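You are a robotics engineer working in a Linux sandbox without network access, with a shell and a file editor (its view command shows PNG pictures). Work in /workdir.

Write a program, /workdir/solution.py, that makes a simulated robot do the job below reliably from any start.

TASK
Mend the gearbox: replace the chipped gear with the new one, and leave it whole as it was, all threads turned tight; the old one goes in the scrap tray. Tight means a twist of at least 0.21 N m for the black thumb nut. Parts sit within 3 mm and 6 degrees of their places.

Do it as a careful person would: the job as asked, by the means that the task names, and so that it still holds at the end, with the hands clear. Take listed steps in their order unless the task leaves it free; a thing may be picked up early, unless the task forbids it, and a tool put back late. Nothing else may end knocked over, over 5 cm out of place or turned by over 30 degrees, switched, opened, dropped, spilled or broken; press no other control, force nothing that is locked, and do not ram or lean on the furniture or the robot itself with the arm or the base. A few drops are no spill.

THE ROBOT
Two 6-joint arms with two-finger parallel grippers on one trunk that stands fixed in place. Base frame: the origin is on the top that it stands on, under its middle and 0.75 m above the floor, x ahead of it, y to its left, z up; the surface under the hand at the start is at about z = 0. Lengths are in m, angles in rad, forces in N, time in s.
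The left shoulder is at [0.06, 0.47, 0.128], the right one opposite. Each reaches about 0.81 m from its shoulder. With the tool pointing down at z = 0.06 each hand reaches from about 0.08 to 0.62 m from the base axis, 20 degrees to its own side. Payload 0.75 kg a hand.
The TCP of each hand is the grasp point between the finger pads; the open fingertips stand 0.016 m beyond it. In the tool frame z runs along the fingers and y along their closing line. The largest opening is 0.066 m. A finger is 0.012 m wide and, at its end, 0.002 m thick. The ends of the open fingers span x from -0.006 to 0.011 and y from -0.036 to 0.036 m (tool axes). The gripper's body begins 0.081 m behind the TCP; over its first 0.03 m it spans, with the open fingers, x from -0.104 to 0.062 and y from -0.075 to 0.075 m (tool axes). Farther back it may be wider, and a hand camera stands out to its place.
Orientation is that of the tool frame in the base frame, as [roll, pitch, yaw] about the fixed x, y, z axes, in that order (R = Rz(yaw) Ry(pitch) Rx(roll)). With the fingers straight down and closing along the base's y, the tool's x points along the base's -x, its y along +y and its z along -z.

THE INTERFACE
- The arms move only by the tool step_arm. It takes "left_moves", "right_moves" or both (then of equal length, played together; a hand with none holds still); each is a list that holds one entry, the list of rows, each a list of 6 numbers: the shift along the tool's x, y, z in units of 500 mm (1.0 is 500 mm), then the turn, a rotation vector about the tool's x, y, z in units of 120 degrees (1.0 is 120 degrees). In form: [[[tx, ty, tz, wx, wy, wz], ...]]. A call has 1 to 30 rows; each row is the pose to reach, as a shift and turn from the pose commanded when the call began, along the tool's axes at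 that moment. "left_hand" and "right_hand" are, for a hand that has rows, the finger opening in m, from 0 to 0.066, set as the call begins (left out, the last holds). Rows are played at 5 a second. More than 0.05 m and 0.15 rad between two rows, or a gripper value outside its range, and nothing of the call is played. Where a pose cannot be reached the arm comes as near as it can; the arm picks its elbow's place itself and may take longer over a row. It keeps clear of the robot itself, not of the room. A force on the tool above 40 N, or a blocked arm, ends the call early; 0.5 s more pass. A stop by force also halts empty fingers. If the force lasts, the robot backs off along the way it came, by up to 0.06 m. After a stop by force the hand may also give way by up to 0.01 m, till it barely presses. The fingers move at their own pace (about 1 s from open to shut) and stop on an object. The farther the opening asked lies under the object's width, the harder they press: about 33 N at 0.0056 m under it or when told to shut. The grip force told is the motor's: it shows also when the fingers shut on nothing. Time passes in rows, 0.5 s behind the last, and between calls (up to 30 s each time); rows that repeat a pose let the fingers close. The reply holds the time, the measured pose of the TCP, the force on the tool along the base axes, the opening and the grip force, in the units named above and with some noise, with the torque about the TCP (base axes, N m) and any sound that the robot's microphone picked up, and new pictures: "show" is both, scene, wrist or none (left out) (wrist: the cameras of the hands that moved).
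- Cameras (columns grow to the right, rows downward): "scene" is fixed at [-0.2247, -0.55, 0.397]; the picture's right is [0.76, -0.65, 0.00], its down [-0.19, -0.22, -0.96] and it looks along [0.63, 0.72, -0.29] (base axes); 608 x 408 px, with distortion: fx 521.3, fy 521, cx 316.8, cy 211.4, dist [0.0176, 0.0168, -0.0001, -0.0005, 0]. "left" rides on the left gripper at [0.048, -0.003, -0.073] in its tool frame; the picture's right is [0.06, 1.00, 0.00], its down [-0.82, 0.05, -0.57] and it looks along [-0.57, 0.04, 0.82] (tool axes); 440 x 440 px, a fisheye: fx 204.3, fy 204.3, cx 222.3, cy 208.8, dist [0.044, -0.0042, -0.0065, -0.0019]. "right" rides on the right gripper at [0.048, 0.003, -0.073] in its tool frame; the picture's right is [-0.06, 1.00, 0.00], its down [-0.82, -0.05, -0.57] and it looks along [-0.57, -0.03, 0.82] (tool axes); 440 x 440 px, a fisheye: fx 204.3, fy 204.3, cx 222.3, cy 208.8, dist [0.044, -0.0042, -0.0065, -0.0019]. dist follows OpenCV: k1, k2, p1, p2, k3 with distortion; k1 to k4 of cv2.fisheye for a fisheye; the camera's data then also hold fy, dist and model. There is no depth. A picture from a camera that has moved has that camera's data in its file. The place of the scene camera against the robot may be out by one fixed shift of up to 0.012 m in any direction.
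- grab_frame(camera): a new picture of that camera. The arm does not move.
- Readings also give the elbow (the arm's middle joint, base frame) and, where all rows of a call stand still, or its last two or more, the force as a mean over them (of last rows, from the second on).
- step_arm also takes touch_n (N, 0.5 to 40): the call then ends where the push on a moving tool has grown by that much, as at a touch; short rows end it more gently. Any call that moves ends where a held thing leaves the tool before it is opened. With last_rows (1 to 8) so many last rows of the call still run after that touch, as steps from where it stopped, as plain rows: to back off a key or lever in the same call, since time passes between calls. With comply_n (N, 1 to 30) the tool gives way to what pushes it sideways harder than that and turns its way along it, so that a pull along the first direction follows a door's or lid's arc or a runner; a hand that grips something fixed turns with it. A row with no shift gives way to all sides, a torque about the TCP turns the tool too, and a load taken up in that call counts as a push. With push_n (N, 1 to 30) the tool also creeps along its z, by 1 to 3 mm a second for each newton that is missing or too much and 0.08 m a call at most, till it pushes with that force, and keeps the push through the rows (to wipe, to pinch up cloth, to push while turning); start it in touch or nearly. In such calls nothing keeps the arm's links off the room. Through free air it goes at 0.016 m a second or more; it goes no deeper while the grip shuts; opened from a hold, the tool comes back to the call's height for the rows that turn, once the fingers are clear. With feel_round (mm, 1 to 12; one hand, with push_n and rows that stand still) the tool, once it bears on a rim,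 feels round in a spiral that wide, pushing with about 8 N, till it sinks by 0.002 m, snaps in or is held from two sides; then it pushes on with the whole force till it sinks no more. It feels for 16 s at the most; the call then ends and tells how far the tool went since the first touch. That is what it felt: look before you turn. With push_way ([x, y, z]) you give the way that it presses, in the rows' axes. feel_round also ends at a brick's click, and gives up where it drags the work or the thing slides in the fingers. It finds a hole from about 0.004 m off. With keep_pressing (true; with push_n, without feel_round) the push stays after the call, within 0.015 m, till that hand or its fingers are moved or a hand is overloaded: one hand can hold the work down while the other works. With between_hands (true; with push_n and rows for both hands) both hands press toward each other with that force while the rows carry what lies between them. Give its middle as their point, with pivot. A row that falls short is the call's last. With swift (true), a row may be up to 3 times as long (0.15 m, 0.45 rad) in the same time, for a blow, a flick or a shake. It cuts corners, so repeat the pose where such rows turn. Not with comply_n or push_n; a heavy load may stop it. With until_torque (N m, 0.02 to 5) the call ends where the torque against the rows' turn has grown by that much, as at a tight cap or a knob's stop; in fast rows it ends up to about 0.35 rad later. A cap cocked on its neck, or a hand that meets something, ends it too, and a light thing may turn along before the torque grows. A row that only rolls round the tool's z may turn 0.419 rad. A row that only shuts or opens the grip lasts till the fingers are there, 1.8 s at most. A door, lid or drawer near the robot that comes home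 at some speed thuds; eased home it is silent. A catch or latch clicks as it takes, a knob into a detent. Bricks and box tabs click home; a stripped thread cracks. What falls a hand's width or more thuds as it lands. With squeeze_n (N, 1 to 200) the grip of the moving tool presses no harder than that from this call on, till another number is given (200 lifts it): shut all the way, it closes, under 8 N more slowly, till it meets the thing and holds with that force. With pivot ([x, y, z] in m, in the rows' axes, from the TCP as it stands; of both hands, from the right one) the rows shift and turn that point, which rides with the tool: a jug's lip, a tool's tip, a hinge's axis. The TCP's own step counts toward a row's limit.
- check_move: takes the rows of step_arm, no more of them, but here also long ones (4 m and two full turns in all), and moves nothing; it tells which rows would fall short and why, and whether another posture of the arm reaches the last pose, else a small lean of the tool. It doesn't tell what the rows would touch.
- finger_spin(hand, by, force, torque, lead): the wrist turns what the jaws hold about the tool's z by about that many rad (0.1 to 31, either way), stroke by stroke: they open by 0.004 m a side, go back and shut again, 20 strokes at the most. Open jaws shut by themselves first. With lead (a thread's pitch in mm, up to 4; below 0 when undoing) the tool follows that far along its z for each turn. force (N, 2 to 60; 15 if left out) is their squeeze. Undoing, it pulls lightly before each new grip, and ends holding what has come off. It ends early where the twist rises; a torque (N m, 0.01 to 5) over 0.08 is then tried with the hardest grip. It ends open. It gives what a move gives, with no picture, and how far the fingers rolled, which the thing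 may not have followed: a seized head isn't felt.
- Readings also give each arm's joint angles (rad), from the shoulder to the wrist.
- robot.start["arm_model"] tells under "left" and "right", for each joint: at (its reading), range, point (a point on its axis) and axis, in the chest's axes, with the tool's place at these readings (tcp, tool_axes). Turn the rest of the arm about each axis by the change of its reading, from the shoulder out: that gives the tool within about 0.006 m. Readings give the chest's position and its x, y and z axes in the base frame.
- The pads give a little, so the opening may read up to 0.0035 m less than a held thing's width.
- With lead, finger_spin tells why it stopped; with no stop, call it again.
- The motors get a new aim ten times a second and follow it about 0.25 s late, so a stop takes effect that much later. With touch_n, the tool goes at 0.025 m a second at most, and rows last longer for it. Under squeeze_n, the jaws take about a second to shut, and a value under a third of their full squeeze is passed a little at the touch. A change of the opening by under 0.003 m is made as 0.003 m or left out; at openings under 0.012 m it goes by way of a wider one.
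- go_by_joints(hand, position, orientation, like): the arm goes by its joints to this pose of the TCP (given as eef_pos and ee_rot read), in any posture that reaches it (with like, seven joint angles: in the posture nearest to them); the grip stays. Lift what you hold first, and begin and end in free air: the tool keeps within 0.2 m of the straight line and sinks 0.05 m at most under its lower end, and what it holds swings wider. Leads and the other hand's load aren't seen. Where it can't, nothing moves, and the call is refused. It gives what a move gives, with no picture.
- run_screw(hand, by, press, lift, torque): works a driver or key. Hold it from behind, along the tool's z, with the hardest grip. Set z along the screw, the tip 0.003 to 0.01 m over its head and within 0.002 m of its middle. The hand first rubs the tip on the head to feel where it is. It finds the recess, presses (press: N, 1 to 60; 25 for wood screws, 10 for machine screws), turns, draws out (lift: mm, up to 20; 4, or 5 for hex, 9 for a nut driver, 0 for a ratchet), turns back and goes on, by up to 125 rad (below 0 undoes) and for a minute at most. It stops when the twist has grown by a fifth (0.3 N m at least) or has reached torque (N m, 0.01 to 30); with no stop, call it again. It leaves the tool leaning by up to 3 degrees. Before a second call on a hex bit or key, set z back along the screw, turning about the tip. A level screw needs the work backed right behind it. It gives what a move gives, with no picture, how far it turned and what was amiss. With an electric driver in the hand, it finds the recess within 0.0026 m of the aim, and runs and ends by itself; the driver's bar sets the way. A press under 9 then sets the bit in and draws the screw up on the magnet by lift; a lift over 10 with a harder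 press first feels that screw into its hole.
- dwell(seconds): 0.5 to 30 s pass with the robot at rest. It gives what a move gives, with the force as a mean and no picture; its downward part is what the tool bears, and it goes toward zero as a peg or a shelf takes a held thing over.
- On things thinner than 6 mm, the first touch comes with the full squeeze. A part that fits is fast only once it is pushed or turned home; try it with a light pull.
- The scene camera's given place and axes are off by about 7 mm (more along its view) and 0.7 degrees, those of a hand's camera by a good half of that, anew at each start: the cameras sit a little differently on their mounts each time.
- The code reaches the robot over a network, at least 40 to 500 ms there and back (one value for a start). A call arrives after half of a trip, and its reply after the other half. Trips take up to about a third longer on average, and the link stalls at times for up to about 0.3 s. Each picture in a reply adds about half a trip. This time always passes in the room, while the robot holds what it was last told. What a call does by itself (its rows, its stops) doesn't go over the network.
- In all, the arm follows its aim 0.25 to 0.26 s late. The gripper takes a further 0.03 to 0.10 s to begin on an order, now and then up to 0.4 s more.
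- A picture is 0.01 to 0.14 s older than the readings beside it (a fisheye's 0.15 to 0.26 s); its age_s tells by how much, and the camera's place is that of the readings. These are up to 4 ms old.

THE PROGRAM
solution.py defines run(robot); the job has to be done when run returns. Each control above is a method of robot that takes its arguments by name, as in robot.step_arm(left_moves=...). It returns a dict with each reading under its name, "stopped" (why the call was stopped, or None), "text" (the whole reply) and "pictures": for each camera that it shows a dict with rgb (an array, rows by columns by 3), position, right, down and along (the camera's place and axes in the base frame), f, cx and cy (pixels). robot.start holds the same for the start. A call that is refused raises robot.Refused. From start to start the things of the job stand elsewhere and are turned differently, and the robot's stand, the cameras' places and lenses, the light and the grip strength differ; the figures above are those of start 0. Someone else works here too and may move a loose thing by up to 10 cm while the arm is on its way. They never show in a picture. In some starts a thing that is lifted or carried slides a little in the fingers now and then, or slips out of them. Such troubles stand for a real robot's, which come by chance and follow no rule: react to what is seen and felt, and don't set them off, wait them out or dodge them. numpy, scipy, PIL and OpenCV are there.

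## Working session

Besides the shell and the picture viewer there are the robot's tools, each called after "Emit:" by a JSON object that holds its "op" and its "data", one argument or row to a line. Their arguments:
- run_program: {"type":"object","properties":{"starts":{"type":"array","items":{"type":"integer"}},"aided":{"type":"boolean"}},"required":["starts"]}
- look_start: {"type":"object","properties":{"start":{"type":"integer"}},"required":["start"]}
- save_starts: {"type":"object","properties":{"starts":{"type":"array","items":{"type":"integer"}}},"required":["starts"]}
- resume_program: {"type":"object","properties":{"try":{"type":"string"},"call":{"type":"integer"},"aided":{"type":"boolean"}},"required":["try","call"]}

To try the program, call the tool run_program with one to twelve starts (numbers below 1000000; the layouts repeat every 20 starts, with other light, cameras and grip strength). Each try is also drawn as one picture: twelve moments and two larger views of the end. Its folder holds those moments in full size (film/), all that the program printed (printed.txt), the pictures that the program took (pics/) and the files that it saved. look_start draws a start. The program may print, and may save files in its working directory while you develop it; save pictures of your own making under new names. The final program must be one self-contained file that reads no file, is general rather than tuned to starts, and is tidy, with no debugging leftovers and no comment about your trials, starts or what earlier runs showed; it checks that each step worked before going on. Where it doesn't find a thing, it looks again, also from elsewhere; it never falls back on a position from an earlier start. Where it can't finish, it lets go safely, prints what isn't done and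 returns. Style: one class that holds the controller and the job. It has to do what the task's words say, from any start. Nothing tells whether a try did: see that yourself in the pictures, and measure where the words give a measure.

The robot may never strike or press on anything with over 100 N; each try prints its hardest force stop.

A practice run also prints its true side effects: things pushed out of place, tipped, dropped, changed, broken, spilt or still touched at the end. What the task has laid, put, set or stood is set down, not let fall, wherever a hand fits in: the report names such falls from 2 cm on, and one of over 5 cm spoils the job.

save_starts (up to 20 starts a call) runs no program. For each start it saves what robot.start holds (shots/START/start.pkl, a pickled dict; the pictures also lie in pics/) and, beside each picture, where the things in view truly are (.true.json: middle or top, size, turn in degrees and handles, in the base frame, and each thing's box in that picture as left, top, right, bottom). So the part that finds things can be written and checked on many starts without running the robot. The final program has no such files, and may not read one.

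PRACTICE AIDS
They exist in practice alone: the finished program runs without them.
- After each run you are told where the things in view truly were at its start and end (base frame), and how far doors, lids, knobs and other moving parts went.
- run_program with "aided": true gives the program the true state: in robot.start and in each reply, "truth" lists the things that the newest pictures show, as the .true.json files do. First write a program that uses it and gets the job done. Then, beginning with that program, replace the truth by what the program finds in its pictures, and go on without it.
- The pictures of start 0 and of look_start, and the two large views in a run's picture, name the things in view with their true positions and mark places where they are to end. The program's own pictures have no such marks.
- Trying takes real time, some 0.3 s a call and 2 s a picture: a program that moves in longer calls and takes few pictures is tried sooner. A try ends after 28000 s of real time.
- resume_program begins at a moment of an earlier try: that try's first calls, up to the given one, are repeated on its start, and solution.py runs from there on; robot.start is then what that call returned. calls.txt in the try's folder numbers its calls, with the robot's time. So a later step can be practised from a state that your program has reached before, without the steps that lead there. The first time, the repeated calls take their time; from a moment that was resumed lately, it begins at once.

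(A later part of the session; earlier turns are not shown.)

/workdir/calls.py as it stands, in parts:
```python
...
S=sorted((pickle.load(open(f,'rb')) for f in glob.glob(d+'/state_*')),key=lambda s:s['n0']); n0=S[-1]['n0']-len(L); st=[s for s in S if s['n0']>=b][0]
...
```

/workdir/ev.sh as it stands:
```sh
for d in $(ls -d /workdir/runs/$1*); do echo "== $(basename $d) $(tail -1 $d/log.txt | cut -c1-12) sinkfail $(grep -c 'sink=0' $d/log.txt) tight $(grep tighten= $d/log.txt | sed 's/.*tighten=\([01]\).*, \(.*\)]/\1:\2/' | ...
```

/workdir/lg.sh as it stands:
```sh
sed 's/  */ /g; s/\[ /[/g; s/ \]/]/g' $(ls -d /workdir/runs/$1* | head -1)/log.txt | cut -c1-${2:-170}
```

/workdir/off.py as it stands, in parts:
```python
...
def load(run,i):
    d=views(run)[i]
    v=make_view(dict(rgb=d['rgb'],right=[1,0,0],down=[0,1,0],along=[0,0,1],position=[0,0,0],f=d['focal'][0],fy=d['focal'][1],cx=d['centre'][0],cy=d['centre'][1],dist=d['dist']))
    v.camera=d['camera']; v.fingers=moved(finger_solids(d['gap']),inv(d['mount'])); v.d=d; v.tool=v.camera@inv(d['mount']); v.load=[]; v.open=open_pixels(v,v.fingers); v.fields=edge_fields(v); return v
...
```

Emit:
{"op": "run_program", "data": {
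  "starts": [820,829,830,831,832,833,834,835,836,837,838,839],
  "aided": true
}}

```text
start 820: the program ran to its end; ended at 1703 s after 824 calls; force stops 0; side effects: none; picture: runs/046_start820/film.png
truly, at the start (base frame, m): twenty-eight-tooth gear middle [0.34, 0.098, 0.043], turned 96.0 degrees; sixteen-tooth gear middle [0.34, 0.142, 0.043], turned -90.0 degrees; new gear middle [0.405, 0.36, 0.011], turned 18.0 degrees; nineteen-tooth gear middle [0.34, 0.142, 0.056], turned -90.0 degrees; twenty-two-tooth gear middle [0.34, 0.098, 0.069], turned 98.0 degrees; twenty-two-tooth gear middle [0.34, 0.142, 0.069], turned -90.0 degrees; nineteen-tooth gear middle [0.34, 0.098, 0.082], turned 99.0 degrees; hub gear middle [0.34, 0.142, 0.088], turned -90.0 degrees; end plate middle [0.34, 0.12, 0.106], turned -90.0 degrees; black thumb nut middle [0.34, 0.212, 0.118], turned -90.0 degrees; black thumb nut middle [0.34, 0.028, 0.118], turned -90.0 degrees; chipped gear middle [0.34, 0.098, 0.056], turned 97.0 degrees; scrap tray top [0.326, -0.2, 0.004], turned -76.0 degrees; scrap tray middle [0.326, -0.2, 0.016], turned -76.0 degrees; packing card middle [0.389, 0.421, 0.003], turned -50.0 degrees; leaflet middle [0.64, 0.099, 0.133], turned -88.0 degrees
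truly, at the end (base frame, m): twenty-eight-tooth gear middle [0.34, 0.098, 0.043], turned 96.0 degrees; sixteen-tooth gear middle [0.34, 0.142, 0.043], turned -90.0 degrees; new gear middle [0.34, 0.098, 0.056], turned -46.0 degrees; nineteen-tooth gear middle [0.34, 0.142, 0.056], turned -91.0 degrees; twenty-two-tooth gear middle [0.34, 0.098, 0.069], turned 98.0 degrees; twenty-two-tooth gear middle [0.34, 0.142, 0.069], turned -155.0 degrees; nineteen-tooth gear middle [0.34, 0.098, 0.082], turned 80.0 degrees; hub gear middle [0.34, 0.142, 0.088], turned -104.0 degrees; end plate middle [0.34, 0.12, 0.106], turned -90.0 degrees; black thumb nut middle [0.34, 0.212, 0.118], turned -26.0 degrees; black thumb nut middle [0.34, 0.028, 0.118], turned 41.0 degrees; packing card middle [0.388, 0.421, 0.003], turned -50.0 degrees; scrap tray middle [0.326, -0.2, 0.016], turned -76.0 degrees
Trying again: the right twenty-two-tooth gear slipped out of the fingers.
Trying again: the left twenty-two-tooth gear has slid in the fingers.
Trying again: the left twenty-two-tooth gear slipped out of the fingers.
The gearbox is mended.

start 829: the program ran to its end; ended at 1556 s after 801 calls; force stops 0; side effects: none; picture: runs/046_start829/film.png
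truly, at the start (base frame, m): twenty-eight-tooth gear middle [0.29, -0.002, 0.043], turned 96.0 degrees; sixteen-tooth gear middle [0.29, 0.042, 0.043], turned -90.0 degrees; new gear middle [0.464, 0.286, 0.007], turned -129.0 degrees; nineteen-tooth gear middle [0.29, 0.042, 0.056], turned -90.0 degrees; twenty-two-tooth gear middle [0.29, -0.002, 0.069], turned 98.0 degrees; twenty-two-tooth gear middle [0.29, 0.042, 0.069], turned -90.0 degrees; nineteen-tooth gear middle [0.29, -0.002, 0.082], turned 99.0 degrees; hub gear middle [0.29, 0.042, 0.088], turned -90.0 degrees; end plate middle [0.29, 0.02, 0.106], turned -90.0 degrees; black thumb nut middle [0.29, 0.112, 0.118], turned -90.0 degrees; black thumb nut middle [0.29, -0.072, 0.118], turned -90.0 degrees; chipped gear middle [0.29, -0.002, 0.056], turned 97.0 degrees; scrap tray top [0.366, -0.236, 0.004], turned -77.0 degrees; scrap tray middle [0.366, -0.236, 0.016], turned -77.0 degrees; packing card middle [0.36, 0.28, 0.003], turned -87.0 degrees; leaflet middle [0.597, 0.003, 0.133], turned -93.0 degrees
truly, at the end (base frame, m): twenty-eight-tooth gear middle [0.29, -0.002, 0.043], turned 96.0 degrees; sixteen-tooth gear middle [0.29, 0.042, 0.043], turned -90.0 degrees; new gear middle [0.29, -0.002, 0.056], turned -121.0 degrees; nineteen-tooth gear middle [0.29, 0.042, 0.056], turned -89.0 degrees; twenty-two-tooth gear middle [0.29, -0.002, 0.069], turned 146.0 degrees; twenty-two-tooth gear middle [0.29, 0.042, 0.069], turned -91.0 degrees; nineteen-tooth gear middle [0.29, -0.002, 0.082], turned 80.0 degrees; hub gear middle [0.29, 0.042, 0.088], turned -75.0 degrees; end plate middle [0.29, 0.019, 0.106], turned -90.0 degrees; black thumb nut middle [0.29, 0.112, 0.118], turned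 -20.0 degrees; black thumb nut middle [0.29, -0.072, 0.118], turned -50.0 degrees; chipped gear middle [0.368, -0.237, 0.011], turned 25.0 degrees; scrap tray top [0.366, -0.236, 0.004], turned -77.0 degrees; packing card middle [0.36, 0.28, 0.003], turned -87.0 degrees; scrap tray middle [0.366, -0.236, 0.016], turned -77.0 degrees
Trying again: the right twenty-two-tooth gear slipped out of the fingers.
The gearbox is mended.

start 830: the program ran to its end; ended at 1513 s after 772 calls; force stops 0; side effects: none; picture: runs/046_start830/film.png
truly, at the start (base frame, m): twenty-eight-tooth gear middle [0.34, 0.098, 0.043], turned 96.0 degrees; new gear middle [0.217, 0.25, 0.007], turned -18.0 degrees; nineteen-tooth gear middle [0.34, 0.142, 0.056], turned -90.0 degrees; twenty-two-tooth gear middle [0.34, 0.098, 0.069], turned 98.0 degrees; twenty-two-tooth gear middle [0.34, 0.142, 0.069], turned -90.0 degrees; nineteen-tooth gear middle [0.34, 0.098, 0.082], turned 99.0 degrees; hub gear middle [0.34, 0.142, 0.088], turned -90.0 degrees; bronze collar middle [0.34, 0.098, 0.095], turned -90.0 degrees; end plate middle [0.34, 0.12, 0.106], turned -90.0 degrees; black thumb nut middle [0.34, 0.212, 0.118], turned -90.0 degrees; black thumb nut middle [0.34, 0.028, 0.118], turned -90.0 degrees; chipped gear middle [0.34, 0.098, 0.056], turned 97.0 degrees; scrap tray top [0.305, -0.158, 0.004], turned -75.0 degrees; packing card middle [0.41, 0.38, 0.003], turned -87.0 degrees; scrap tray middle [0.305, -0.158, 0.016], turned -75.0 degrees; leaflet middle [0.636, 0.167, 0.133], turned -92.0 degrees
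truly, at the end (base frame, m): twenty-eight-tooth gear middle [0.34, 0.098, 0.043], turned 96.0 degrees; new gear middle [0.34, 0.098, 0.056], turned 49.0 degrees; nineteen-tooth gear middle [0.34, 0.142, 0.056], turned -103.0 degrees; twenty-two-tooth gear middle [0.34, 0.098, 0.069], turned 82.0 degrees; twenty-two-tooth gear middle [0.34, 0.142, 0.069], turned 122.0 degrees; nineteen-tooth gear middle [0.34, 0.098, 0.082], turned 61.0 degrees; hub gear middle [0.34, 0.142, 0.088], turned 39.0 degrees; bronze collar middle [0.34, 0.098, 0.095], turned -89.0 degrees; end plate middle [0.34, 0.12, 0.106], turned -90.0 degrees; black thumb nut middle [0.34, 0.212, 0.118], turned -22.0 degrees; black thumb nut middle [0.34, 0.028, 0.118], turned -30.0 degrees; chipped gear middle [0.306, -0.16, 0.011], turned 33.0 degrees; scrap tray top [0.305, -0.158, 0.004], turned -75.0 degrees; packing card middle [0.41, 0.38, 0.003], turned -87.0 degrees; scrap tray middle [0.305, -0.158, 0.016], turned -75.0 degrees
Trying again: the left twenty-two-tooth gear slipped out of the fingers.
The gearbox is mended.

start 831: the program ran to its end; ended at 1511 s after 762 calls; force stops 0; side effects: none; picture: runs/046_start831/film.png
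truly, at the start (base frame, m): twenty-eight-tooth gear middle [0.24, 0.098, 0.043], turned 96.0 degrees; sixteen-tooth gear middle [0.24, 0.142, 0.043], turned -90.0 degrees; new gear middle [0.299, 0.41, 0.013], turned -151.0 degrees; nineteen-tooth gear middle [0.24, 0.142, 0.056], turned -90.0 degrees; twenty-two-tooth gear middle [0.24, 0.098, 0.069], turned 98.0 degrees; twenty-two-tooth gear middle [0.24, 0.142, 0.069], turned -90.0 degrees; nineteen-tooth gear middle [0.24, 0.098, 0.082], turned 99.0 degrees; hub gear middle [0.24, 0.142, 0.088], turned -90.0 degrees; end plate middle [0.24, 0.12, 0.106], turned -90.0 degrees; black thumb nut middle [0.24, 0.212, 0.118], turned -90.0 degrees; black thumb nut middle [0.24, 0.028, 0.118], turned -90.0 degrees; chipped gear middle [0.24, 0.098, 0.056], turned 97.0 degrees; scrap tray top [0.258, -0.229, 0.004], turned -120.0 degrees; leaflet middle [0.528, 0.145, 0.133], turned -93.0 degrees; packing card middle [0.297, 0.368, 0.003], turned -107.0 degrees; scrap tray middle [0.258, -0.229, 0.016], turned -120.0 degrees
truly, at the end (base frame, m): twenty-eight-tooth gear middle [0.24, 0.098, 0.043], turned 96.0 degrees; sixteen-tooth gear middle [0.24, 0.142, 0.043], turned -90.0 degrees; new gear middle [0.24, 0.098, 0.056], turned 155.0 degrees; nineteen-tooth gear middle [0.24, 0.142, 0.056], turned -91.0 degrees; twenty-two-tooth gear middle [0.24, 0.098, 0.069], turned -82.0 degrees; twenty-two-tooth gear middle [0.24, 0.142, 0.069], turned -90.0 degrees; nineteen-tooth gear middle [0.24, 0.098, 0.082], turned 81.0 degrees; hub gear middle [0.24, 0.142, 0.088], turned -61.0 degrees; end plate middle [0.24, 0.12, 0.106], turned -90.0 degrees; black thumb nut middle [0.24, 0.212, 0.118], turned -7.0 degrees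; black thumb nut middle [0.24, 0.028, 0.118], turned -45.0 degrees; chipped gear middle [0.259, -0.227, 0.011], turned -28.0 degrees; scrap tray top [0.258, -0.229, 0.004], turned -120.0 degrees; packing card middle [0.297, 0.367, 0.003], turned -107.0 degrees; scrap tray middle [0.258, -0.229, 0.016], turned -120.0 degrees; leaflet middle [0.528, 0.145, 0.133], turned -93.0 degrees
The gearbox is mended.

start 832: the program ran to its end; ended at 1709 s after 773 calls; force stops 0; side effects: none; picture: runs/046_start832/film.png
truly, at the start (base frame, m): twenty-eight-tooth gear middle [0.24, -0.002, 0.043], turned 96.0 degrees; sixteen-tooth gear middle [0.24, 0.042, 0.043], turned -90.0 degrees; new gear middle [0.451, 0.339, 0.007], turned -136.0 degrees; nineteen-tooth gear middle [0.24, 0.042, 0.056], turned -90.0 degrees; twenty-two-tooth gear middle [0.24, -0.002, 0.069], turned 98.0 degrees; twenty-two-tooth gear middle [0.24, 0.042, 0.069], turned -90.0 degrees; nineteen-tooth gear middle [0.24, -0.002, 0.082], turned 99.0 degrees; hub gear middle [0.24, 0.042, 0.088], turned -90.0 degrees; end plate middle [0.24, 0.02, 0.106], turned -90.0 degrees; black thumb nut middle [0.24, 0.112, 0.118], turned -90.0 degrees; black thumb nut middle [0.24, -0.072, 0.118], turned -90.0 degrees; chipped gear middle [0.24, -0.002, 0.056], turned 97.0 degrees; scrap tray top [0.201, -0.328, 0.004], turned -122.0 degrees; leaflet middle [0.521, -0.039, 0.133], turned -100.0 degrees; scrap tray middle [0.201, -0.328, 0.016], turned -122.0 degrees; packing card middle [0.31, 0.28, 0.003], turned -87.0 degrees
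truly, at the end (base frame, m): twenty-eight-tooth gear middle [0.24, -0.002, 0.043], turned 96.0 degrees; sixteen-tooth gear middle [0.24, 0.042, 0.043], turned -90.0 degrees; new gear middle [0.24, -0.002, 0.056], turned -133.0 degrees; nineteen-tooth gear middle [0.24, 0.042, 0.056], turned -90.0 degrees; twenty-two-tooth gear middle [0.24, -0.002, 0.069], turned 97.0 degrees; twenty-two-tooth gear middle [0.24, 0.042, 0.069], turned -89.0 degrees; nineteen-tooth gear middle [0.24, -0.002, 0.082], turned -128.0 degrees; hub gear middle [0.24, 0.042, 0.088], turned -76.0 degrees; end plate middle [0.24, 0.02, 0.106], turned -90.0 degrees; black thumb nut middle [0.24, 0.112, 0.118], turned 74.0 degrees; black thumb nut middle [0.24, -0.072, 0.118], turned -28.0 degrees; chipped gear middle [0.204, -0.329, 0.011], turned -21.0 degrees; scrap tray top [0.201, -0.328, 0.004], turned -122.0 degrees; scrap tray middle [0.201, -0.328, 0.016], turned -122.0 degrees; packing card middle [0.31, 0.28, 0.003], turned -87.0 degrees
Trying again: the nineteen-tooth gear is not where it was.
The gearbox is mended.

start 833: the program ran to its end; ended at 1763 s after 836 calls; force stops 0; side effects: none; picture: runs/046_start833/film.png
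truly, at the start (base frame, m): twenty-eight-tooth gear middle [0.34, 0.098, 0.043], turned 96.0 degrees; sixteen-tooth gear middle [0.34, 0.142, 0.043], turned -90.0 degrees; new gear middle [0.515, 0.441, 0.007], turned 103.0 degrees; nineteen-tooth gear middle [0.34, 0.142, 0.056], turned -90.0 degrees; twenty-two-tooth gear middle [0.34, 0.098, 0.069], turned 98.0 degrees; twenty-two-tooth gear middle [0.34, 0.142, 0.069], turned -90.0 degrees; nineteen-tooth gear middle [0.34, 0.098, 0.082], turned 99.0 degrees; hub gear middle [0.34, 0.142, 0.088], turned -90.0 degrees; bronze collar middle [0.34, 0.098, 0.095], turned -90.0 degrees; end plate middle [0.34, 0.12, 0.106], turned -90.0 degrees; black thumb nut middle [0.34, 0.212, 0.118], turned -90.0 degrees; black thumb nut middle [0.34, 0.028, 0.118], turned -90.0 degrees; chipped gear middle [0.34, 0.098, 0.056], turned 97.0 degrees; scrap tray top [0.424, -0.169, 0.004], turned -106.0 degrees; packing card middle [0.41, 0.38, 0.003], turned -87.0 degrees; scrap tray middle [0.424, -0.169, 0.016], turned -106.0 degrees
truly, at the end (base frame, m): twenty-eight-tooth gear middle [0.34, 0.098, 0.043], turned 96.0 degrees; sixteen-tooth gear middle [0.34, 0.142, 0.043], turned -90.0 degrees; new gear middle [0.34, 0.098, 0.056], turned 13.0 degrees; nineteen-tooth gear middle [0.34, 0.142, 0.056], turned -93.0 degrees; twenty-two-tooth gear middle [0.34, 0.098, 0.069], turned 82.0 degrees; twenty-two-tooth gear middle [0.34, 0.142, 0.069], turned -74.0 degrees; nineteen-tooth gear middle [0.34, 0.098, 0.082], turned -90.0 degrees; hub gear middle [0.34, 0.142, 0.088], turned -75.0 degrees; bronze collar middle [0.34, 0.098, 0.095], turned -101.0 degrees; end plate middle [0.34, 0.12, 0.106], turned -90.0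 degrees; black thumb nut middle [0.34, 0.212, 0.118], turned -32.0 degrees; black thumb nut middle [0.34, 0.028, 0.118], turned -44.0 degrees; chipped gear middle [0.425, -0.17, 0.011], turned -12.0 degrees; scrap tray top [0.424, -0.169, 0.004], turned -106.0 degrees; packing card middle [0.41, 0.38, 0.003], turned -87.0 degrees; scrap tray middle [0.424, -0.169, 0.016], turned -106.0 degrees
The gearbox is mended.

start 834: the program ran to its end; ended at 1685 s after 787 calls; force stops 0; side effects: none; picture: runs/046_start834/film.png
truly, at the start (base frame, m): twenty-eight-tooth gear middle [0.34, 0.048, 0.043], turned 96.0 degrees; sixteen-tooth gear middle [0.34, 0.092, 0.043], turned -90.0 degrees; new gear middle [0.233, 0.379, 0.013], turned -129.0 degrees; nineteen-tooth gear middle [0.34, 0.092, 0.056], turned -90.0 degrees; twenty-two-tooth gear middle [0.34, 0.048, 0.069], turned 98.0 degrees; twenty-two-tooth gear middle [0.34, 0.092, 0.069], turned -90.0 degrees; nineteen-tooth gear middle [0.34, 0.048, 0.082], turned 99.0 degrees; hub gear middle [0.34, 0.092, 0.088], turned -90.0 degrees; bronze collar middle [0.34, 0.048, 0.095], turned -90.0 degrees; end plate middle [0.34, 0.07, 0.106], turned -90.0 degrees; black thumb nut middle [0.34, 0.162, 0.118], turned -90.0 degrees; black thumb nut middle [0.34, -0.022, 0.118], turned -90.0 degrees; chipped gear middle [0.34, 0.048, 0.056], turned 97.0 degrees; scrap tray top [0.313, -0.198, 0.004], turned -117.0 degrees; scrap tray middle [0.313, -0.198, 0.016], turned -117.0 degrees; leaflet middle [0.597, 0.153, 0.133], turned -93.0 degrees
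truly, at the end (base frame, m): twenty-eight-tooth gear middle [0.34, 0.048, 0.043], turned 96.0 degrees; sixteen-tooth gear middle [0.34, 0.092, 0.043], turned -90.0 degrees; new gear middle [0.34, 0.048, 0.056], turned 156.0 degrees; nineteen-tooth gear middle [0.34, 0.092, 0.056], turned -91.0 degrees; twenty-two-tooth gear middle [0.34, 0.048, 0.069], turned 115.0 degrees; twenty-two-tooth gear middle [0.34, 0.092, 0.069], turned -107.0 degrees; nineteen-tooth gear middle [0.34, 0.048, 0.082], turned 99.0 degrees; hub gear middle [0.34, 0.092, 0.088], turned -90.0 degrees; bronze collar middle [0.34, 0.048, 0.095], turned -90.0 degrees; end plate middle [0.34, 0.07, 0.106], turned -90.0 degrees; black thumb nut middle [0.34, 0.162, 0.118], turned -25.0 degrees; black thumb nut middle [0.34, -0.022, 0.118], turned -28.0 degrees; chipped gear middle [0.312, -0.203, 0.011], turned -124.0 degrees; scrap tray top [0.313, -0.198, 0.004], turned -117.0 degrees; packing card middle [0.294, 0.378, 0.003], turned -60.0 degrees; scrap tray middle [0.313, -0.198, 0.016], turned -117.0 degrees
The gearbox is mended.

start 835: the program ran to its end; ended at 1691 s after 802 calls; force stops 0; side effects: none; picture: runs/046_start835/film.png
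truly, at the start (base frame, m): twenty-eight-tooth gear middle [0.34, 0.048, 0.043], turned 96.0 degrees; sixteen-tooth gear middle [0.34, 0.092, 0.043], turned -90.0 degrees; new gear middle [0.445, 0.213, 0.007], turned 5.0 degrees; nineteen-tooth gear middle [0.34, 0.092, 0.056], turned -90.0 degrees; twenty-two-tooth gear middle [0.34, 0.048, 0.069], turned 98.0 degrees; twenty-two-tooth gear middle [0.34, 0.092, 0.069], turned -90.0 degrees; nineteen-tooth gear middle [0.34, 0.048, 0.082], turned 99.0 degrees; hub gear middle [0.34, 0.092, 0.088], turned -90.0 degrees; bronze collar middle [0.34, 0.048, 0.095], turned -90.0 degrees; end plate middle [0.34, 0.07, 0.106], turned -90.0 degrees; black thumb nut middle [0.34, 0.162, 0.118], turned -90.0 degrees; black thumb nut middle [0.34, -0.022, 0.118], turned -90.0 degrees; chipped gear middle [0.34, 0.048, 0.056], turned 97.0 degrees; scrap tray top [0.537, -0.209, 0.004], turned -88.0 degrees; packing card middle [0.41, 0.33, 0.003], turned -87.0 degrees; scrap tray middle [0.537, -0.209, 0.016], turned -88.0 degrees
truly, at the end (base frame, m): twenty-eight-tooth gear middle [0.34, 0.048, 0.043], turned 96.0 degrees; sixteen-tooth gear middle [0.34, 0.092, 0.043], turned -90.0 degrees; new gear middle [0.34, 0.048, 0.056], turned -119.0 degrees; nineteen-tooth gear middle [0.34, 0.092, 0.056], turned -90.0 degrees; twenty-two-tooth gear middle [0.34, 0.048, 0.069], turned 82.0 degrees; twenty-two-tooth gear middle [0.34, 0.092, 0.069], turned -90.0 degrees; nineteen-tooth gear middle [0.34, 0.048, 0.082], turned 80.0 degrees; hub gear middle [0.34, 0.092, 0.088], turned -75.0 degrees; bronze collar middle [0.34, 0.048, 0.095], turned -80.0 degrees; end plate middle [0.34, 0.07, 0.106], turned -90.0 degrees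; black thumb nut middle [0.34, 0.162, 0.118], turned -21.0 degrees; black thumb nut middle [0.34, -0.022, 0.118], turned -23.0 degrees; chipped gear middle [0.537, -0.211, 0.011], turned 15.0 degrees; scrap tray top [0.537, -0.209, 0.004], turned -88.0 degrees; packing card middle [0.41, 0.33, 0.003], turned -87.0 degrees
Trying again: the fingers do not get down round the nineteen-tooth gear.
Trying again: the end plate slipped out of the fingers.
The gearbox is mended.

start 836: the program ran to its end; ended at 1514 s after 789 calls; force stops 0; side effects: none; picture: runs/046_start836/film.png
truly, at the start (base frame, m): twenty-eight-tooth gear middle [0.34, 0.098, 0.043], turned 96.0 degrees; sixteen-tooth gear middle [0.34, 0.142, 0.043], turned -90.0 degrees; new gear middle [0.363, 0.377, 0.013], turned 128.0 degrees; nineteen-tooth gear middle [0.34, 0.142, 0.056], turned -90.0 degrees; twenty-two-tooth gear middle [0.34, 0.098, 0.069], turned 98.0 degrees; twenty-two-tooth gear middle [0.34, 0.142, 0.069], turned -90.0 degrees; nineteen-tooth gear middle [0.34, 0.098, 0.082], turned 99.0 degrees; hub gear middle [0.34, 0.142, 0.088], turned -90.0 degrees; bronze collar middle [0.34, 0.098, 0.095], turned -90.0 degrees; end plate middle [0.34, 0.12, 0.106], turned -90.0 degrees; black thumb nut middle [0.34, 0.212, 0.118], turned -90.0 degrees; black thumb nut middle [0.34, 0.028, 0.118], turned -90.0 degrees; chipped gear middle [0.34, 0.098, 0.056], turned 97.0 degrees; scrap tray top [0.4, -0.125, 0.004], turned -123.0 degrees; scrap tray middle [0.4, -0.125, 0.016], turned -123.0 degrees; packing card middle [0.342, 0.41, 0.003], turned -59.0 degrees
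truly, at the end (base frame, m): twenty-eight-tooth gear middle [0.34, 0.098, 0.043], turned 96.0 degrees; sixteen-tooth gear middle [0.34, 0.142, 0.043], turned -90.0 degrees; new gear middle [0.34, 0.098, 0.056], turned -3.0 degrees; nineteen-tooth gear middle [0.34, 0.142, 0.056], turned -91.0 degrees; twenty-two-tooth gear middle [0.34, 0.098, 0.069], turned -98.0 degrees; twenty-two-tooth gear middle [0.34, 0.142, 0.069], turned -90.0 degrees; nineteen-tooth gear middle [0.34, 0.098, 0.082], turned 80.0 degrees; hub gear middle [0.34, 0.142, 0.088], turned -46.0 degrees; bronze collar middle [0.34, 0.098, 0.095], turned -90.0 degrees; end plate middle [0.34, 0.12, 0.106], turned -90.0 degrees; black thumb nut middle [0.34, 0.212, 0.118], turned -33.0 degrees; black thumb nut middle [0.34, 0.028, 0.118], turned -28.0 degrees; chipped gear middle [0.401, -0.124, 0.011], turned -144.0 degrees; scrap tray top [0.4, -0.125, 0.004], turned -123.0 degrees; packing card middle [0.342, 0.409, 0.003], turned -59.0 degrees; scrap tray middle [0.4, -0.125, 0.016], turned -123.0 degrees
Trying again: the hub gear is not where it was.
The gearbox is mended.

start 837: the program ran to its end; ended at 1494 s after 808 calls; force stops 0; side effects: none; picture: runs/046_start837/film.png
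truly, at the start (base frame, m): twenty-eight-tooth gear middle [0.34, 0.048, 0.043], turned 96.0 degrees; sixteen-tooth gear middle [0.34, 0.092, 0.043], turned -90.0 degrees; new gear middle [0.447, 0.082, 0.007], turned -21.0 degrees; nineteen-tooth gear middle [0.34, 0.092, 0.056], turned -90.0 degrees; twenty-two-tooth gear middle [0.34, 0.048, 0.069], turned 98.0 degrees; twenty-two-tooth gear middle [0.34, 0.092, 0.069], turned -90.0 degrees; nineteen-tooth gear middle [0.34, 0.048, 0.082], turned 99.0 degrees; hub gear middle [0.34, 0.092, 0.088], turned -90.0 degrees; end plate middle [0.34, 0.07, 0.106], turned -90.0 degrees; black thumb nut middle [0.34, 0.162, 0.118], turned -90.0 degrees; black thumb nut middle [0.34, -0.022, 0.118], turned -90.0 degrees; chipped gear middle [0.34, 0.048, 0.056], turned 97.0 degrees; scrap tray top [0.329, -0.187, 0.004], turned -107.0 degrees; scrap tray middle [0.329, -0.187, 0.016], turned -107.0 degrees; leaflet middle [0.611, -0.034, 0.133], turned -95.0 degrees; packing card middle [0.41, 0.33, 0.003], turned -87.0 degrees
truly, at the end (base frame, m): twenty-eight-tooth gear middle [0.34, 0.048, 0.043], turned 96.0 degrees; sixteen-tooth gear middle [0.34, 0.092, 0.043], turned -90.0 degrees; new gear middle [0.34, 0.048, 0.056], turned -146.0 degrees; nineteen-tooth gear middle [0.34, 0.092, 0.056], turned -91.0 degrees; twenty-two-tooth gear middle [0.34, 0.048, 0.069], turned 115.0 degrees; twenty-two-tooth gear middle [0.34, 0.092, 0.069], turned -73.0 degrees; nineteen-tooth gear middle [0.34, 0.048, 0.082], turned 100.0 degrees; hub gear middle [0.34, 0.092, 0.088], turned -90.0 degrees; end plate middle [0.341, 0.07, 0.106], turned -90.0 degrees; black thumb nut middle [0.34, 0.162, 0.118], turned -23.0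 degrees; black thumb nut middle [0.34, -0.022, 0.118], turned 131.0 degrees; chipped gear middle [0.331, -0.187, 0.011], turned -78.0 degrees; packing card middle [0.41, 0.33, 0.003], turned -87.0 degrees; scrap tray middle [0.329, -0.187, 0.016], turned -107.0 degrees
The gearbox is mended.

start 838: the program ran to its end; ended at 1658 s after 747 calls; force stops 0; side effects: none; picture: runs/046_start838/film.png
truly, at the start (base frame, m): twenty-eight-tooth gear middle [0.34, 0.098, 0.043], turned 96.0 degrees; sixteen-tooth gear middle [0.34, 0.142, 0.043], turned -90.0 degrees; new gear middle [0.442, 0.258, 0.007], turned -33.0 degrees; nineteen-tooth gear middle [0.34, 0.142, 0.056], turned -90.0 degrees; twenty-two-tooth gear middle [0.34, 0.098, 0.069], turned 98.0 degrees; twenty-two-tooth gear middle [0.34, 0.142, 0.069], turned -90.0 degrees; nineteen-tooth gear middle [0.34, 0.098, 0.082], turned 99.0 degrees; hub gear middle [0.34, 0.142, 0.088], turned -90.0 degrees; end plate middle [0.34, 0.12, 0.106], turned -90.0 degrees; black thumb nut middle [0.34, 0.212, 0.118], turned -90.0 degrees; black thumb nut middle [0.34, 0.028, 0.118], turned -90.0 degrees; chipped gear middle [0.34, 0.098, 0.056], turned 97.0 degrees; scrap tray top [0.464, -0.148, 0.004], turned -78.0 degrees; scrap tray middle [0.464, -0.148, 0.016], turned -78.0 degrees; packing card middle [0.41, 0.38, 0.003], turned -87.0 degrees; leaflet middle [0.61, 0.192, 0.133], turned -87.0 degrees
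truly, at the end (base frame, m): twenty-eight-tooth gear middle [0.34, 0.098, 0.043], turned 96.0 degrees; sixteen-tooth gear middle [0.34, 0.142, 0.043], turned -90.0 degrees; new gear middle [0.34, 0.098, 0.056], turned -175.0 degrees; nineteen-tooth gear middle [0.34, 0.142, 0.056], turned -91.0 degrees; twenty-two-tooth gear middle [0.34, 0.098, 0.069], turned 99.0 degrees; twenty-two-tooth gear middle [0.34, 0.142, 0.069], turned -74.0 degrees; nineteen-tooth gear middle [0.34, 0.098, 0.082], turned -90.0 degrees; hub gear middle [0.34, 0.142, 0.088], turned -90.0 degrees; end plate middle [0.34, 0.12, 0.106], turned -90.0 degrees; black thumb nut middle [0.34, 0.212, 0.118], turned -99.0 degrees; black thumb nut middle [0.34, 0.028, 0.118], turned -37.0 degrees; chipped gear middle [0.464, -0.149, 0.011], turned 27.0 degrees; scrap tray top [0.464, -0.148, 0.004], turned -78.0 degrees; packing card middle [0.41, 0.38, 0.003], turned -87.0 degrees; scrap tray middle [0.464, -0.148, 0.016], turned -78.0 degrees
Trying again: the left thumb nut is not where it was.
The gearbox is mended.

start 839: the program ran to its end; ended at 1540 s after 820 calls; force stops 0; side effects: none; picture: runs/046_start839/film.png
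truly, at the start (base frame, m): twenty-eight-tooth gear middle [0.34, 0.098, 0.043], turned 96.0 degrees; sixteen-tooth gear middle [0.34, 0.142, 0.043], turned -90.0 degrees; new gear middle [0.239, 0.303, 0.007], turned 85.0 degrees; nineteen-tooth gear middle [0.34, 0.142, 0.056], turned -90.0 degrees; twenty-two-tooth gear middle [0.34, 0.098, 0.069], turned 98.0 degrees; twenty-two-tooth gear middle [0.34, 0.142, 0.069], turned -90.0 degrees; nineteen-tooth gear middle [0.34, 0.098, 0.082], turned 99.0 degrees; hub gear middle [0.34, 0.142, 0.088], turned -90.0 degrees; bronze collar middle [0.34, 0.098, 0.095], turned -90.0 degrees; end plate middle [0.34, 0.12, 0.106], turned -90.0 degrees; black thumb nut middle [0.34, 0.212, 0.118], turned -90.0 degrees; black thumb nut middle [0.34, 0.028, 0.118], turned -90.0 degrees; chipped gear middle [0.34, 0.098, 0.056], turned 97.0 degrees; scrap tray top [0.297, -0.216, 0.004], turned -74.0 degrees; scrap tray middle [0.297, -0.216, 0.016], turned -74.0 degrees; packing card middle [0.41, 0.38, 0.003], turned -87.0 degrees
truly, at the end (base frame, m): twenty-eight-tooth gear middle [0.34, 0.098, 0.043], turned 96.0 degrees; sixteen-tooth gear middle [0.34, 0.142, 0.043], turned -91.0 degrees; new gear middle [0.34, 0.098, 0.056], turned 87.0 degrees; nineteen-tooth gear middle [0.34, 0.142, 0.056], turned -95.0 degrees; twenty-two-tooth gear middle [0.34, 0.098, 0.069], turned 115.0 degrees; twenty-two-tooth gear middle [0.34, 0.142, 0.069], turned -91.0 degrees; nineteen-tooth gear middle [0.34, 0.098, 0.082], turned 119.0 degrees; hub gear middle [0.34, 0.142, 0.088], turned -105.0 degrees; bronze collar middle [0.34, 0.098, 0.095], turned -79.0 degrees; end plate middle [0.34, 0.12, 0.106], turned -90.0 degrees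; black thumb nut middle [0.34, 0.212, 0.118], turned -14.0 degrees; black thumb nut middle [0.34, 0.028, 0.118], turned -37.0 degrees; chipped gear middle [0.299, -0.215, 0.011], turned 5.0 degrees; scrap tray top [0.297, -0.216, 0.004], turned -74.0 degrees; packing card middle [0.41, 0.38, 0.003], turned -87.0 degrees; scrap tray middle [0.297, -0.216, 0.016], turned -74.0 degrees
The gearbox is mended.
```

```bash
cd /workdir && cp job.py solution.py && ./ev.sh 046 150; ./lg.sh 046_start835 170 | grep -B4 -A6 "do not get down"; ./lg.sh 046_start820 170 | grep "chipped" | tail -3
```

```text
== 046_start820 824 1703 === sinkfail 3 tight 1:0.47 1:0.51 1:0.47 1:0.53 
 !! 435 step_arm stopped in row 6 (left hand): the held thing left the tool
435 912 XXX put_on: the right twenty-two-tooth gear slipped out of the fingers tip [-292.4 150.2 31.2] lean [0.2 -0.6] yaw -59.1 gap 0.0 25.5 F [1.5, 
478 1001 XXX put_on: the left twenty-two-tooth gear has slid in the fingers tip [1.5 20.5 128. ] lean [-0.4 0.9] yaw -89.6 gap 46.3 32.9 F [0.4, -0.9,
 !! 480 step_arm stopped in row 12 (left hand): the held thing left the tool
480 1007 XXX recover: the left twenty-two-tooth gear slipped out of the fingers tip [-100.4 -78.9 158.2] lean [0.4 0.2] yaw -64.3 gap 0.0 25.7 F [-2.8
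 !! 669 step_arm stopped in row 5 (left hand): it sank and bears again, or is held from two sides
== 046_start829 801 1556 === sinkfail 8 tight 1:0.48 1:0.53 1:0.51 1:0.46 
 !! 337 step_arm stopped in row 5 (left hand): the held thing left the tool
337 658 XXX take_off: the right twenty-two-tooth gear slipped out of the fingers tip [-0.8 -23.9 153.3] lean [-0.2 0.3] yaw -96.9 gap 0.0 25.3 F [-3.6
== 046_start830 772 1513 === sinkfail 4 tight 1:0.47 1:0.53 1:0.5 1:0.48 
 !! 452 step_arm stopped in row 6 (left hand): the held thing left the tool
452 895 XXX put_on: the left twenty-two-tooth gear slipped out of the fingers tip [-283.8 96.4 135.1] lean [-0.1 -0.3] yaw -13.4 gap 0.0 25.9 F [0.1, 
== 046_start831 762 1510 === sinkfail 1 tight 1:0.5 1:0.51 1:0.19 1:0.46 
== 046_start832 773 1709 === sinkfail 2 tight 1:0.51 1:0.5 1:0.45 1:0.46 
466 1042 XXX lower_onto: the nineteen-tooth gear is not where it was tip [68. 403. 45.] lean [0. -0.3] yaw 21.3 gap 66.0 0.1 F [0.2, 0.1, 4.7] [0.06, 
== 046_start833 836 1763 === sinkfail 3 tight 1:0.5 1:0.45 1:0.51 1:0.47 
== 046_start834 787 1685 === sinkfail 4 tight 1:0.47 1:0.49 1:0.47 1:0.15 
== 046_start835 802 1691 === sinkfail 1 tight 1:0.47 1:0.47 1:0.48 1:0.46 
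300 646 XXX lower_onto: the fingers do not get down round the nineteen-tooth gear tip [-0.2 -25.9 83.9] lean [-0.1 -0.4] yaw -94.7 gap 58.0 0.0 F [2.9
 !! 594 step_arm stopped in row 19 (left hand): the held thing left the tool
594 1245 XXX put_on: the end plate slipped out of the fingers tip [-4.1 -1.4 144.6] lean [0.1 0. ] yaw -90.5 gap 0.0 25.8 F [0.6, -1.1, 0.5] [0.08, 0.
== 046_start836 789 1514 === sinkfail 3 tight 1:0.44 1:0.44 1:0.48 1:0.27 
534 1023 XXX lower_onto: the hub gear is not where it was tip [-251.9 102.6 43.8] lean [0.8 -0.5] yaw -29.5 gap 66.0 0.1 F [-0.7, 1.2, 4.3] [0.18, 0.0
== 046_start837 808 1494 === sinkfail 6 tight 1:0.51 1:0.53 1:0.43 1:0.46 
 !! 709 step_arm stopped in row 5 (left hand): it sank and bears again, or is held from two sides
== 046_start838 747 1658 === sinkfail 1 tight 1:0.49 1:0.51 1:0.52 1:0.5 
639 1417 XXX lower_onto: the left thumb nut is not where it was tip [-121.3 -1.2 43.4] lean [0.2 -0.1] yaw -162.1 gap 66.0 0.1 F [-0.6, -2.2, 4.4] [0.
== 046_start839 820 1540 === sinkfail 3 tight 1:0.51 1:0.48 1:0.48 1:0.47 
288 626 match 52 hub gear 0.55 at [-232.1 96.4 -1.3] d [-0.4 0.3 -0.7] tilt [1.2 -1.1] yaw 53.3 err [-1.9 0.1 -1.8] tilt 0 yaw -33.0
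288 626 === MARK take_off nineteen-tooth gear
291 634 sight 53 left 0.96 402 [0.3 -0.3 0.4]
291 634 match 53 nineteen-too 0.60 at [0.1 -22.4 75.3] d [0.1 -0.4 -0.2] tilt [0. 0.3] yaw -14.1 err [0.1 -0.4 -0.3] tilt 0 yaw 99.0
300 646 XXX lower_onto: the fingers do not get down round the nineteen-tooth gear tip [-0.2 -25.9 83.9] lean [-0.1 -0.4] yaw -94.7 gap 58.0 0.0 F [2.9, -3.6, 3.9] [0.3, 0
305 655 sight 54 left 0.98 402 [0.4 -0.5 -0.1]
305 655 match 54 nineteen-too 0.54 at [-0.1 -22. 76.] d [-0.1 0. 0.5] tilt [-0. 0.1] yaw 4.8 err [-0.1 0. 0.4] tilt 0 yaw 99.0
305 655 match 54 nineteen-too 0.54 at [-0.2 -22.2 76.2] d [-0.2 -0.2 0.7] tilt [0.4 1.1] yaw 4.7 err [-0.2 -0. 0.6] tilt 0 yaw 99.0
305 655 match 54 nineteen-too 0.53 at [-0.5 -21.6 77.7] d [-0.5 0.4 -0.8] tilt [0.1 -0.] yaw 4.8 err [-0.5 0.4 2.1] tilt 0 yaw 99.0
305 655 match 54 nineteen-too 0.53 at [-0.5 -22. 76.8] d [-0.5 -0. -1.7] tilt [1. 1.1] yaw 4.6 err [-0.4 0.1 1.2] tilt 0 yaw 99.0
305 655 match 54 nineteen-too 0.50 at [-0.9 -21.1 79.8] d [-0.9 0.9 -1.7] tilt [0.2 -0.2] yaw 4.8 err [-0.8 0.9 4.2] tilt 0 yaw 99.0
390 817 match 73 chipped gear 0.52 at [-15.6 -317.9 48.4] d [-1.2 -1.6 -1.1] tilt [2.4 -1.4] yaw -68.3 grip [3.9 0.4 19.8] err [-2.3 2. -2.2] tilt 1 yaw 32.0
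398 831 match 74 chipped gear 0.45 at [-16.4 -320.1 2.6] d [-0. -0.6 -1.4] tilt [0.2 0.] yaw -68.0 err [-2.3 1.9 -2.] tilt 0 yaw 33.0
398 831 match 74 chipped gear 0.49 at [-16.8 -319.8 1.7] d [-0.5 -0.3 -0.8] tilt [3.4 -1.] yaw -67.9 err [-2.4 2.1 -2.9] tilt 0 yaw 33.0
```

View /workdir/runs/046_start820/film.png

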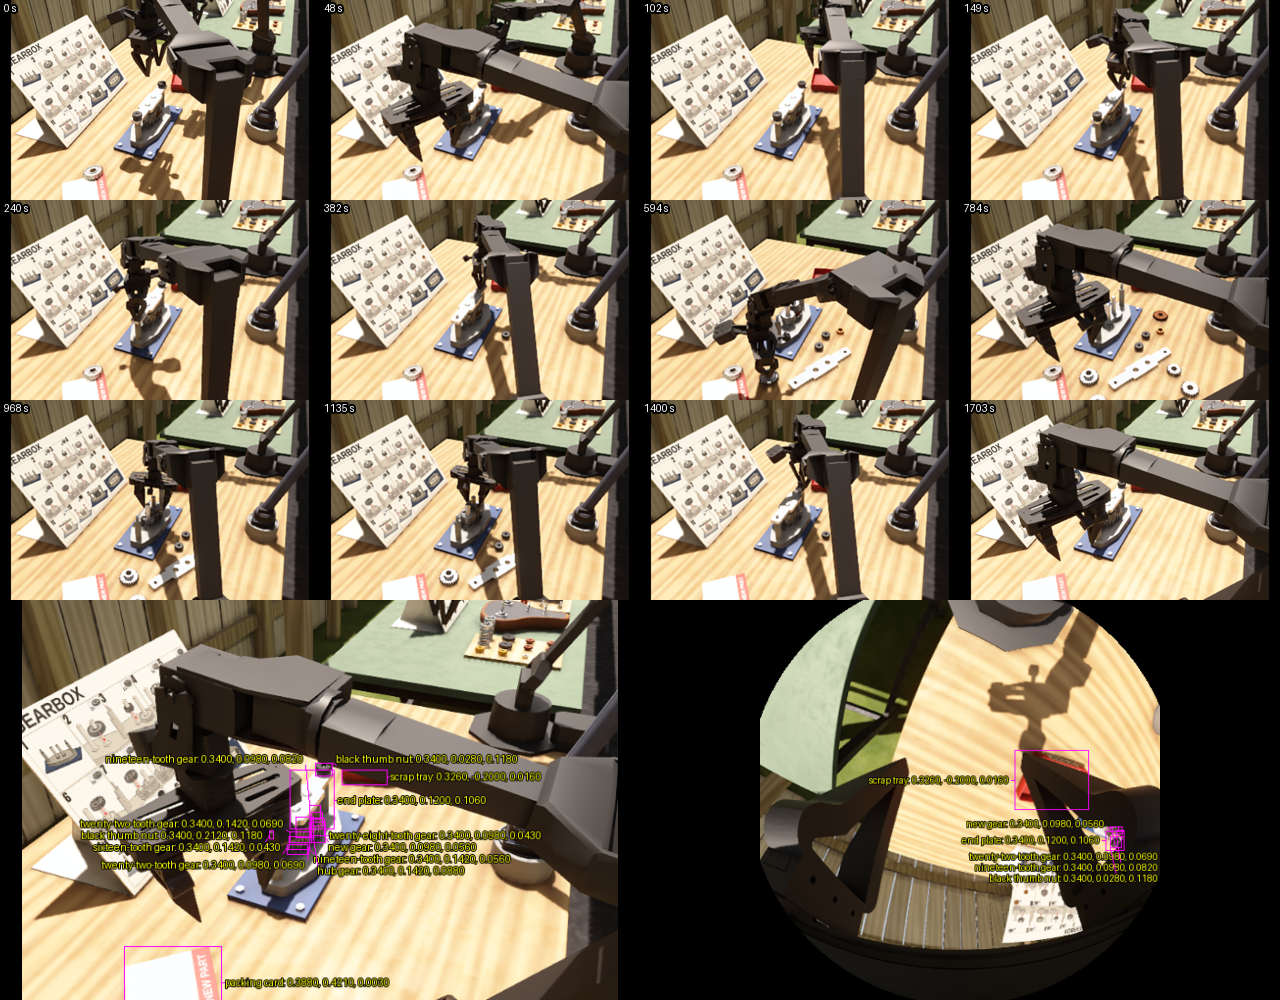

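```bash
cd /workdir && cat > a56.py <<'E'
import pickle,glob,sys,numpy as np
for d in sorted(glob.glob('runs/%s_*'%sys.argv[1])):
    L=pickle.load(open(d+'/log.pkl','rb')); S=[]; last=-9
    for i,(n,k,r) in enumerate(L):
        if n!='step_arm': continue
        h='left' if 'left_moves' in k else 'right'; rows=np.array(k[h+'_moves'][0])
        if len(rows)==3 and np.allclose(rows[:,5]*2.0944,.07,atol=1e-4):
            if i!=last+1: S.append((h[0],[]))
            S[-1][1].append(int(round(r[h+'_ft_torque'][2]*100))); last=i
    print(d[-3:],' | '.join(h+':'+','.join(map(str,t)) for h,t in S))
E
python3 a56.py 046; python3 calls.py 046_start835 292 300 | cut -c1-170
```

```text
820 l:29,20,16,27,44,47 | l:23,26,16,31,47,51 | l:35,30,19,12,25,38,47 | l:28,18,12,32,42,53
829 r:37,36,13,25,30,39,48 | l:7,8,18,24,34,35,41,53 | r:30,34,23,22,20,33,42,51 | l:43,39,35,31,13,19,35,43,46
830 l:46,47 | l:5,11,13,21,28,32,23,12,14,36,47,53 | l:32,40,50 | l:16,13,32,50,48
831 l:35,41,50 | l:34,23,20,22,35,51 | l:19,31,37,40,33,28,16,25,36,24,19 | l:24,22,15,30,45,46
832 r:34,41,32,27,24,9,29,47,51 | l:24,32,36,43,50 | r:34,43,45 | l:22,10,30,38,41,46
833 l:16,20,37,50 | l:34,26,22,10,22,39,45 | l:19,15,30,29,45,51 | l:36,27,24,12,8,31,43,47
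834 r:5,5,15,29,43,47 | l:14,27,35,49 | r:32,35,31,22,20,33,34,48,47 | l:7,31,31,39,44,17,20,36,42,24,15
835 r:10,6,13,34,42,47 | l:35,43,47 | r:30,24,19,19,32,39,48 | l:19,35,48,46
836 l:47,44 | l:37,32,38,16,27,23,45,44 | l:33,48,48 | l:31,30,5,18,30,35,37,43,21,27
837 r:23,12,23,42,51 | l:30,33,45,53 | r:30,8,21,29,34,38,44,43 | l:20,15,28,43,46
838 l:35,46,49 | l:37,45,38,33,29,23,1,26,53,51 | l:17,24,35,48,52 | l:41,50
839 l:10,7,22,28,21,5,26,37,44,51 | l:7,14,21,22,20,24,29,37,48 | l:34,37,40,48 | l:38,47
292 3 [-2.4 -1.8 -0.4 -33.8 -35.6 87.2] {'left_hand': 0.057999999999999996} -> [-0.6 -25.1 94.1] dq F [9.4, -12.8, 1.7] 0.02 58.0
293 2 [ 2.7 3.4 23.4 18.3 19.1 -11. ] -> [ 0.1 -25.3 87.8] dq [-2 0 22 4 -29 -1] F [1.9, -3.0, 4.2] -0.04 58.0
294 3 [-0.6 -0.8 7.9 -0.9 4.4 3.4] -> [-0. -25.9 83.3] dq [ 1 4 8 0 -13 0] F [2.9, -1.5, 4.4] -0.06 58.0
295 1 [-1.2 0.7 -6. -2.4 -0.9 1.9] -> [-0.2 -26. 84.6] dq [ 0 4 -10 0 12 2] F [-8.9, 12.1, -2.1] 0.03 58.0
296 2 [2.6 -0.5 8.3 1.4 5.8 -0.8] -> [-1.1 -24.5 78.2] dq [ 0 1 20 0 -17 0] F [2.7, -3.9, 4.1] -0.03 58.0
297 1 [-0.6 0.7 -0. -3.6 -3.2 1.2] -> [ 0.2 -23.1 77.4] dq [0 0 4 -8 -2 -3] F [-1.5, 2.2, 2.4] 0.02 58.0
298 1 [-1.9 -0.4 -0. 1.9 -9.6 -8.8] -> [ 0.9 -25.5 76.8] dq [ 0 2 -1 4 -10 4] F [0.6, -0.2, 2.4] -0.1 58.0
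299 3 [-2.9 -1.5 -28.3 -17.4 -29.4 11.7] -> [-0.9 -25.1 82.8] dq [ 2 -6 -10 1 20 -2] F [-0.6, -0.7, -6.1] 0.02 58.0
300 1 [4.2 1.6 22.2 23.2 28.5 -8.8] -> [-0.2 -25.9 83.9] dq [-2 1 -5 5 1 -1] F [2.9, -3.6, 3.9] -0.06 58.0
```

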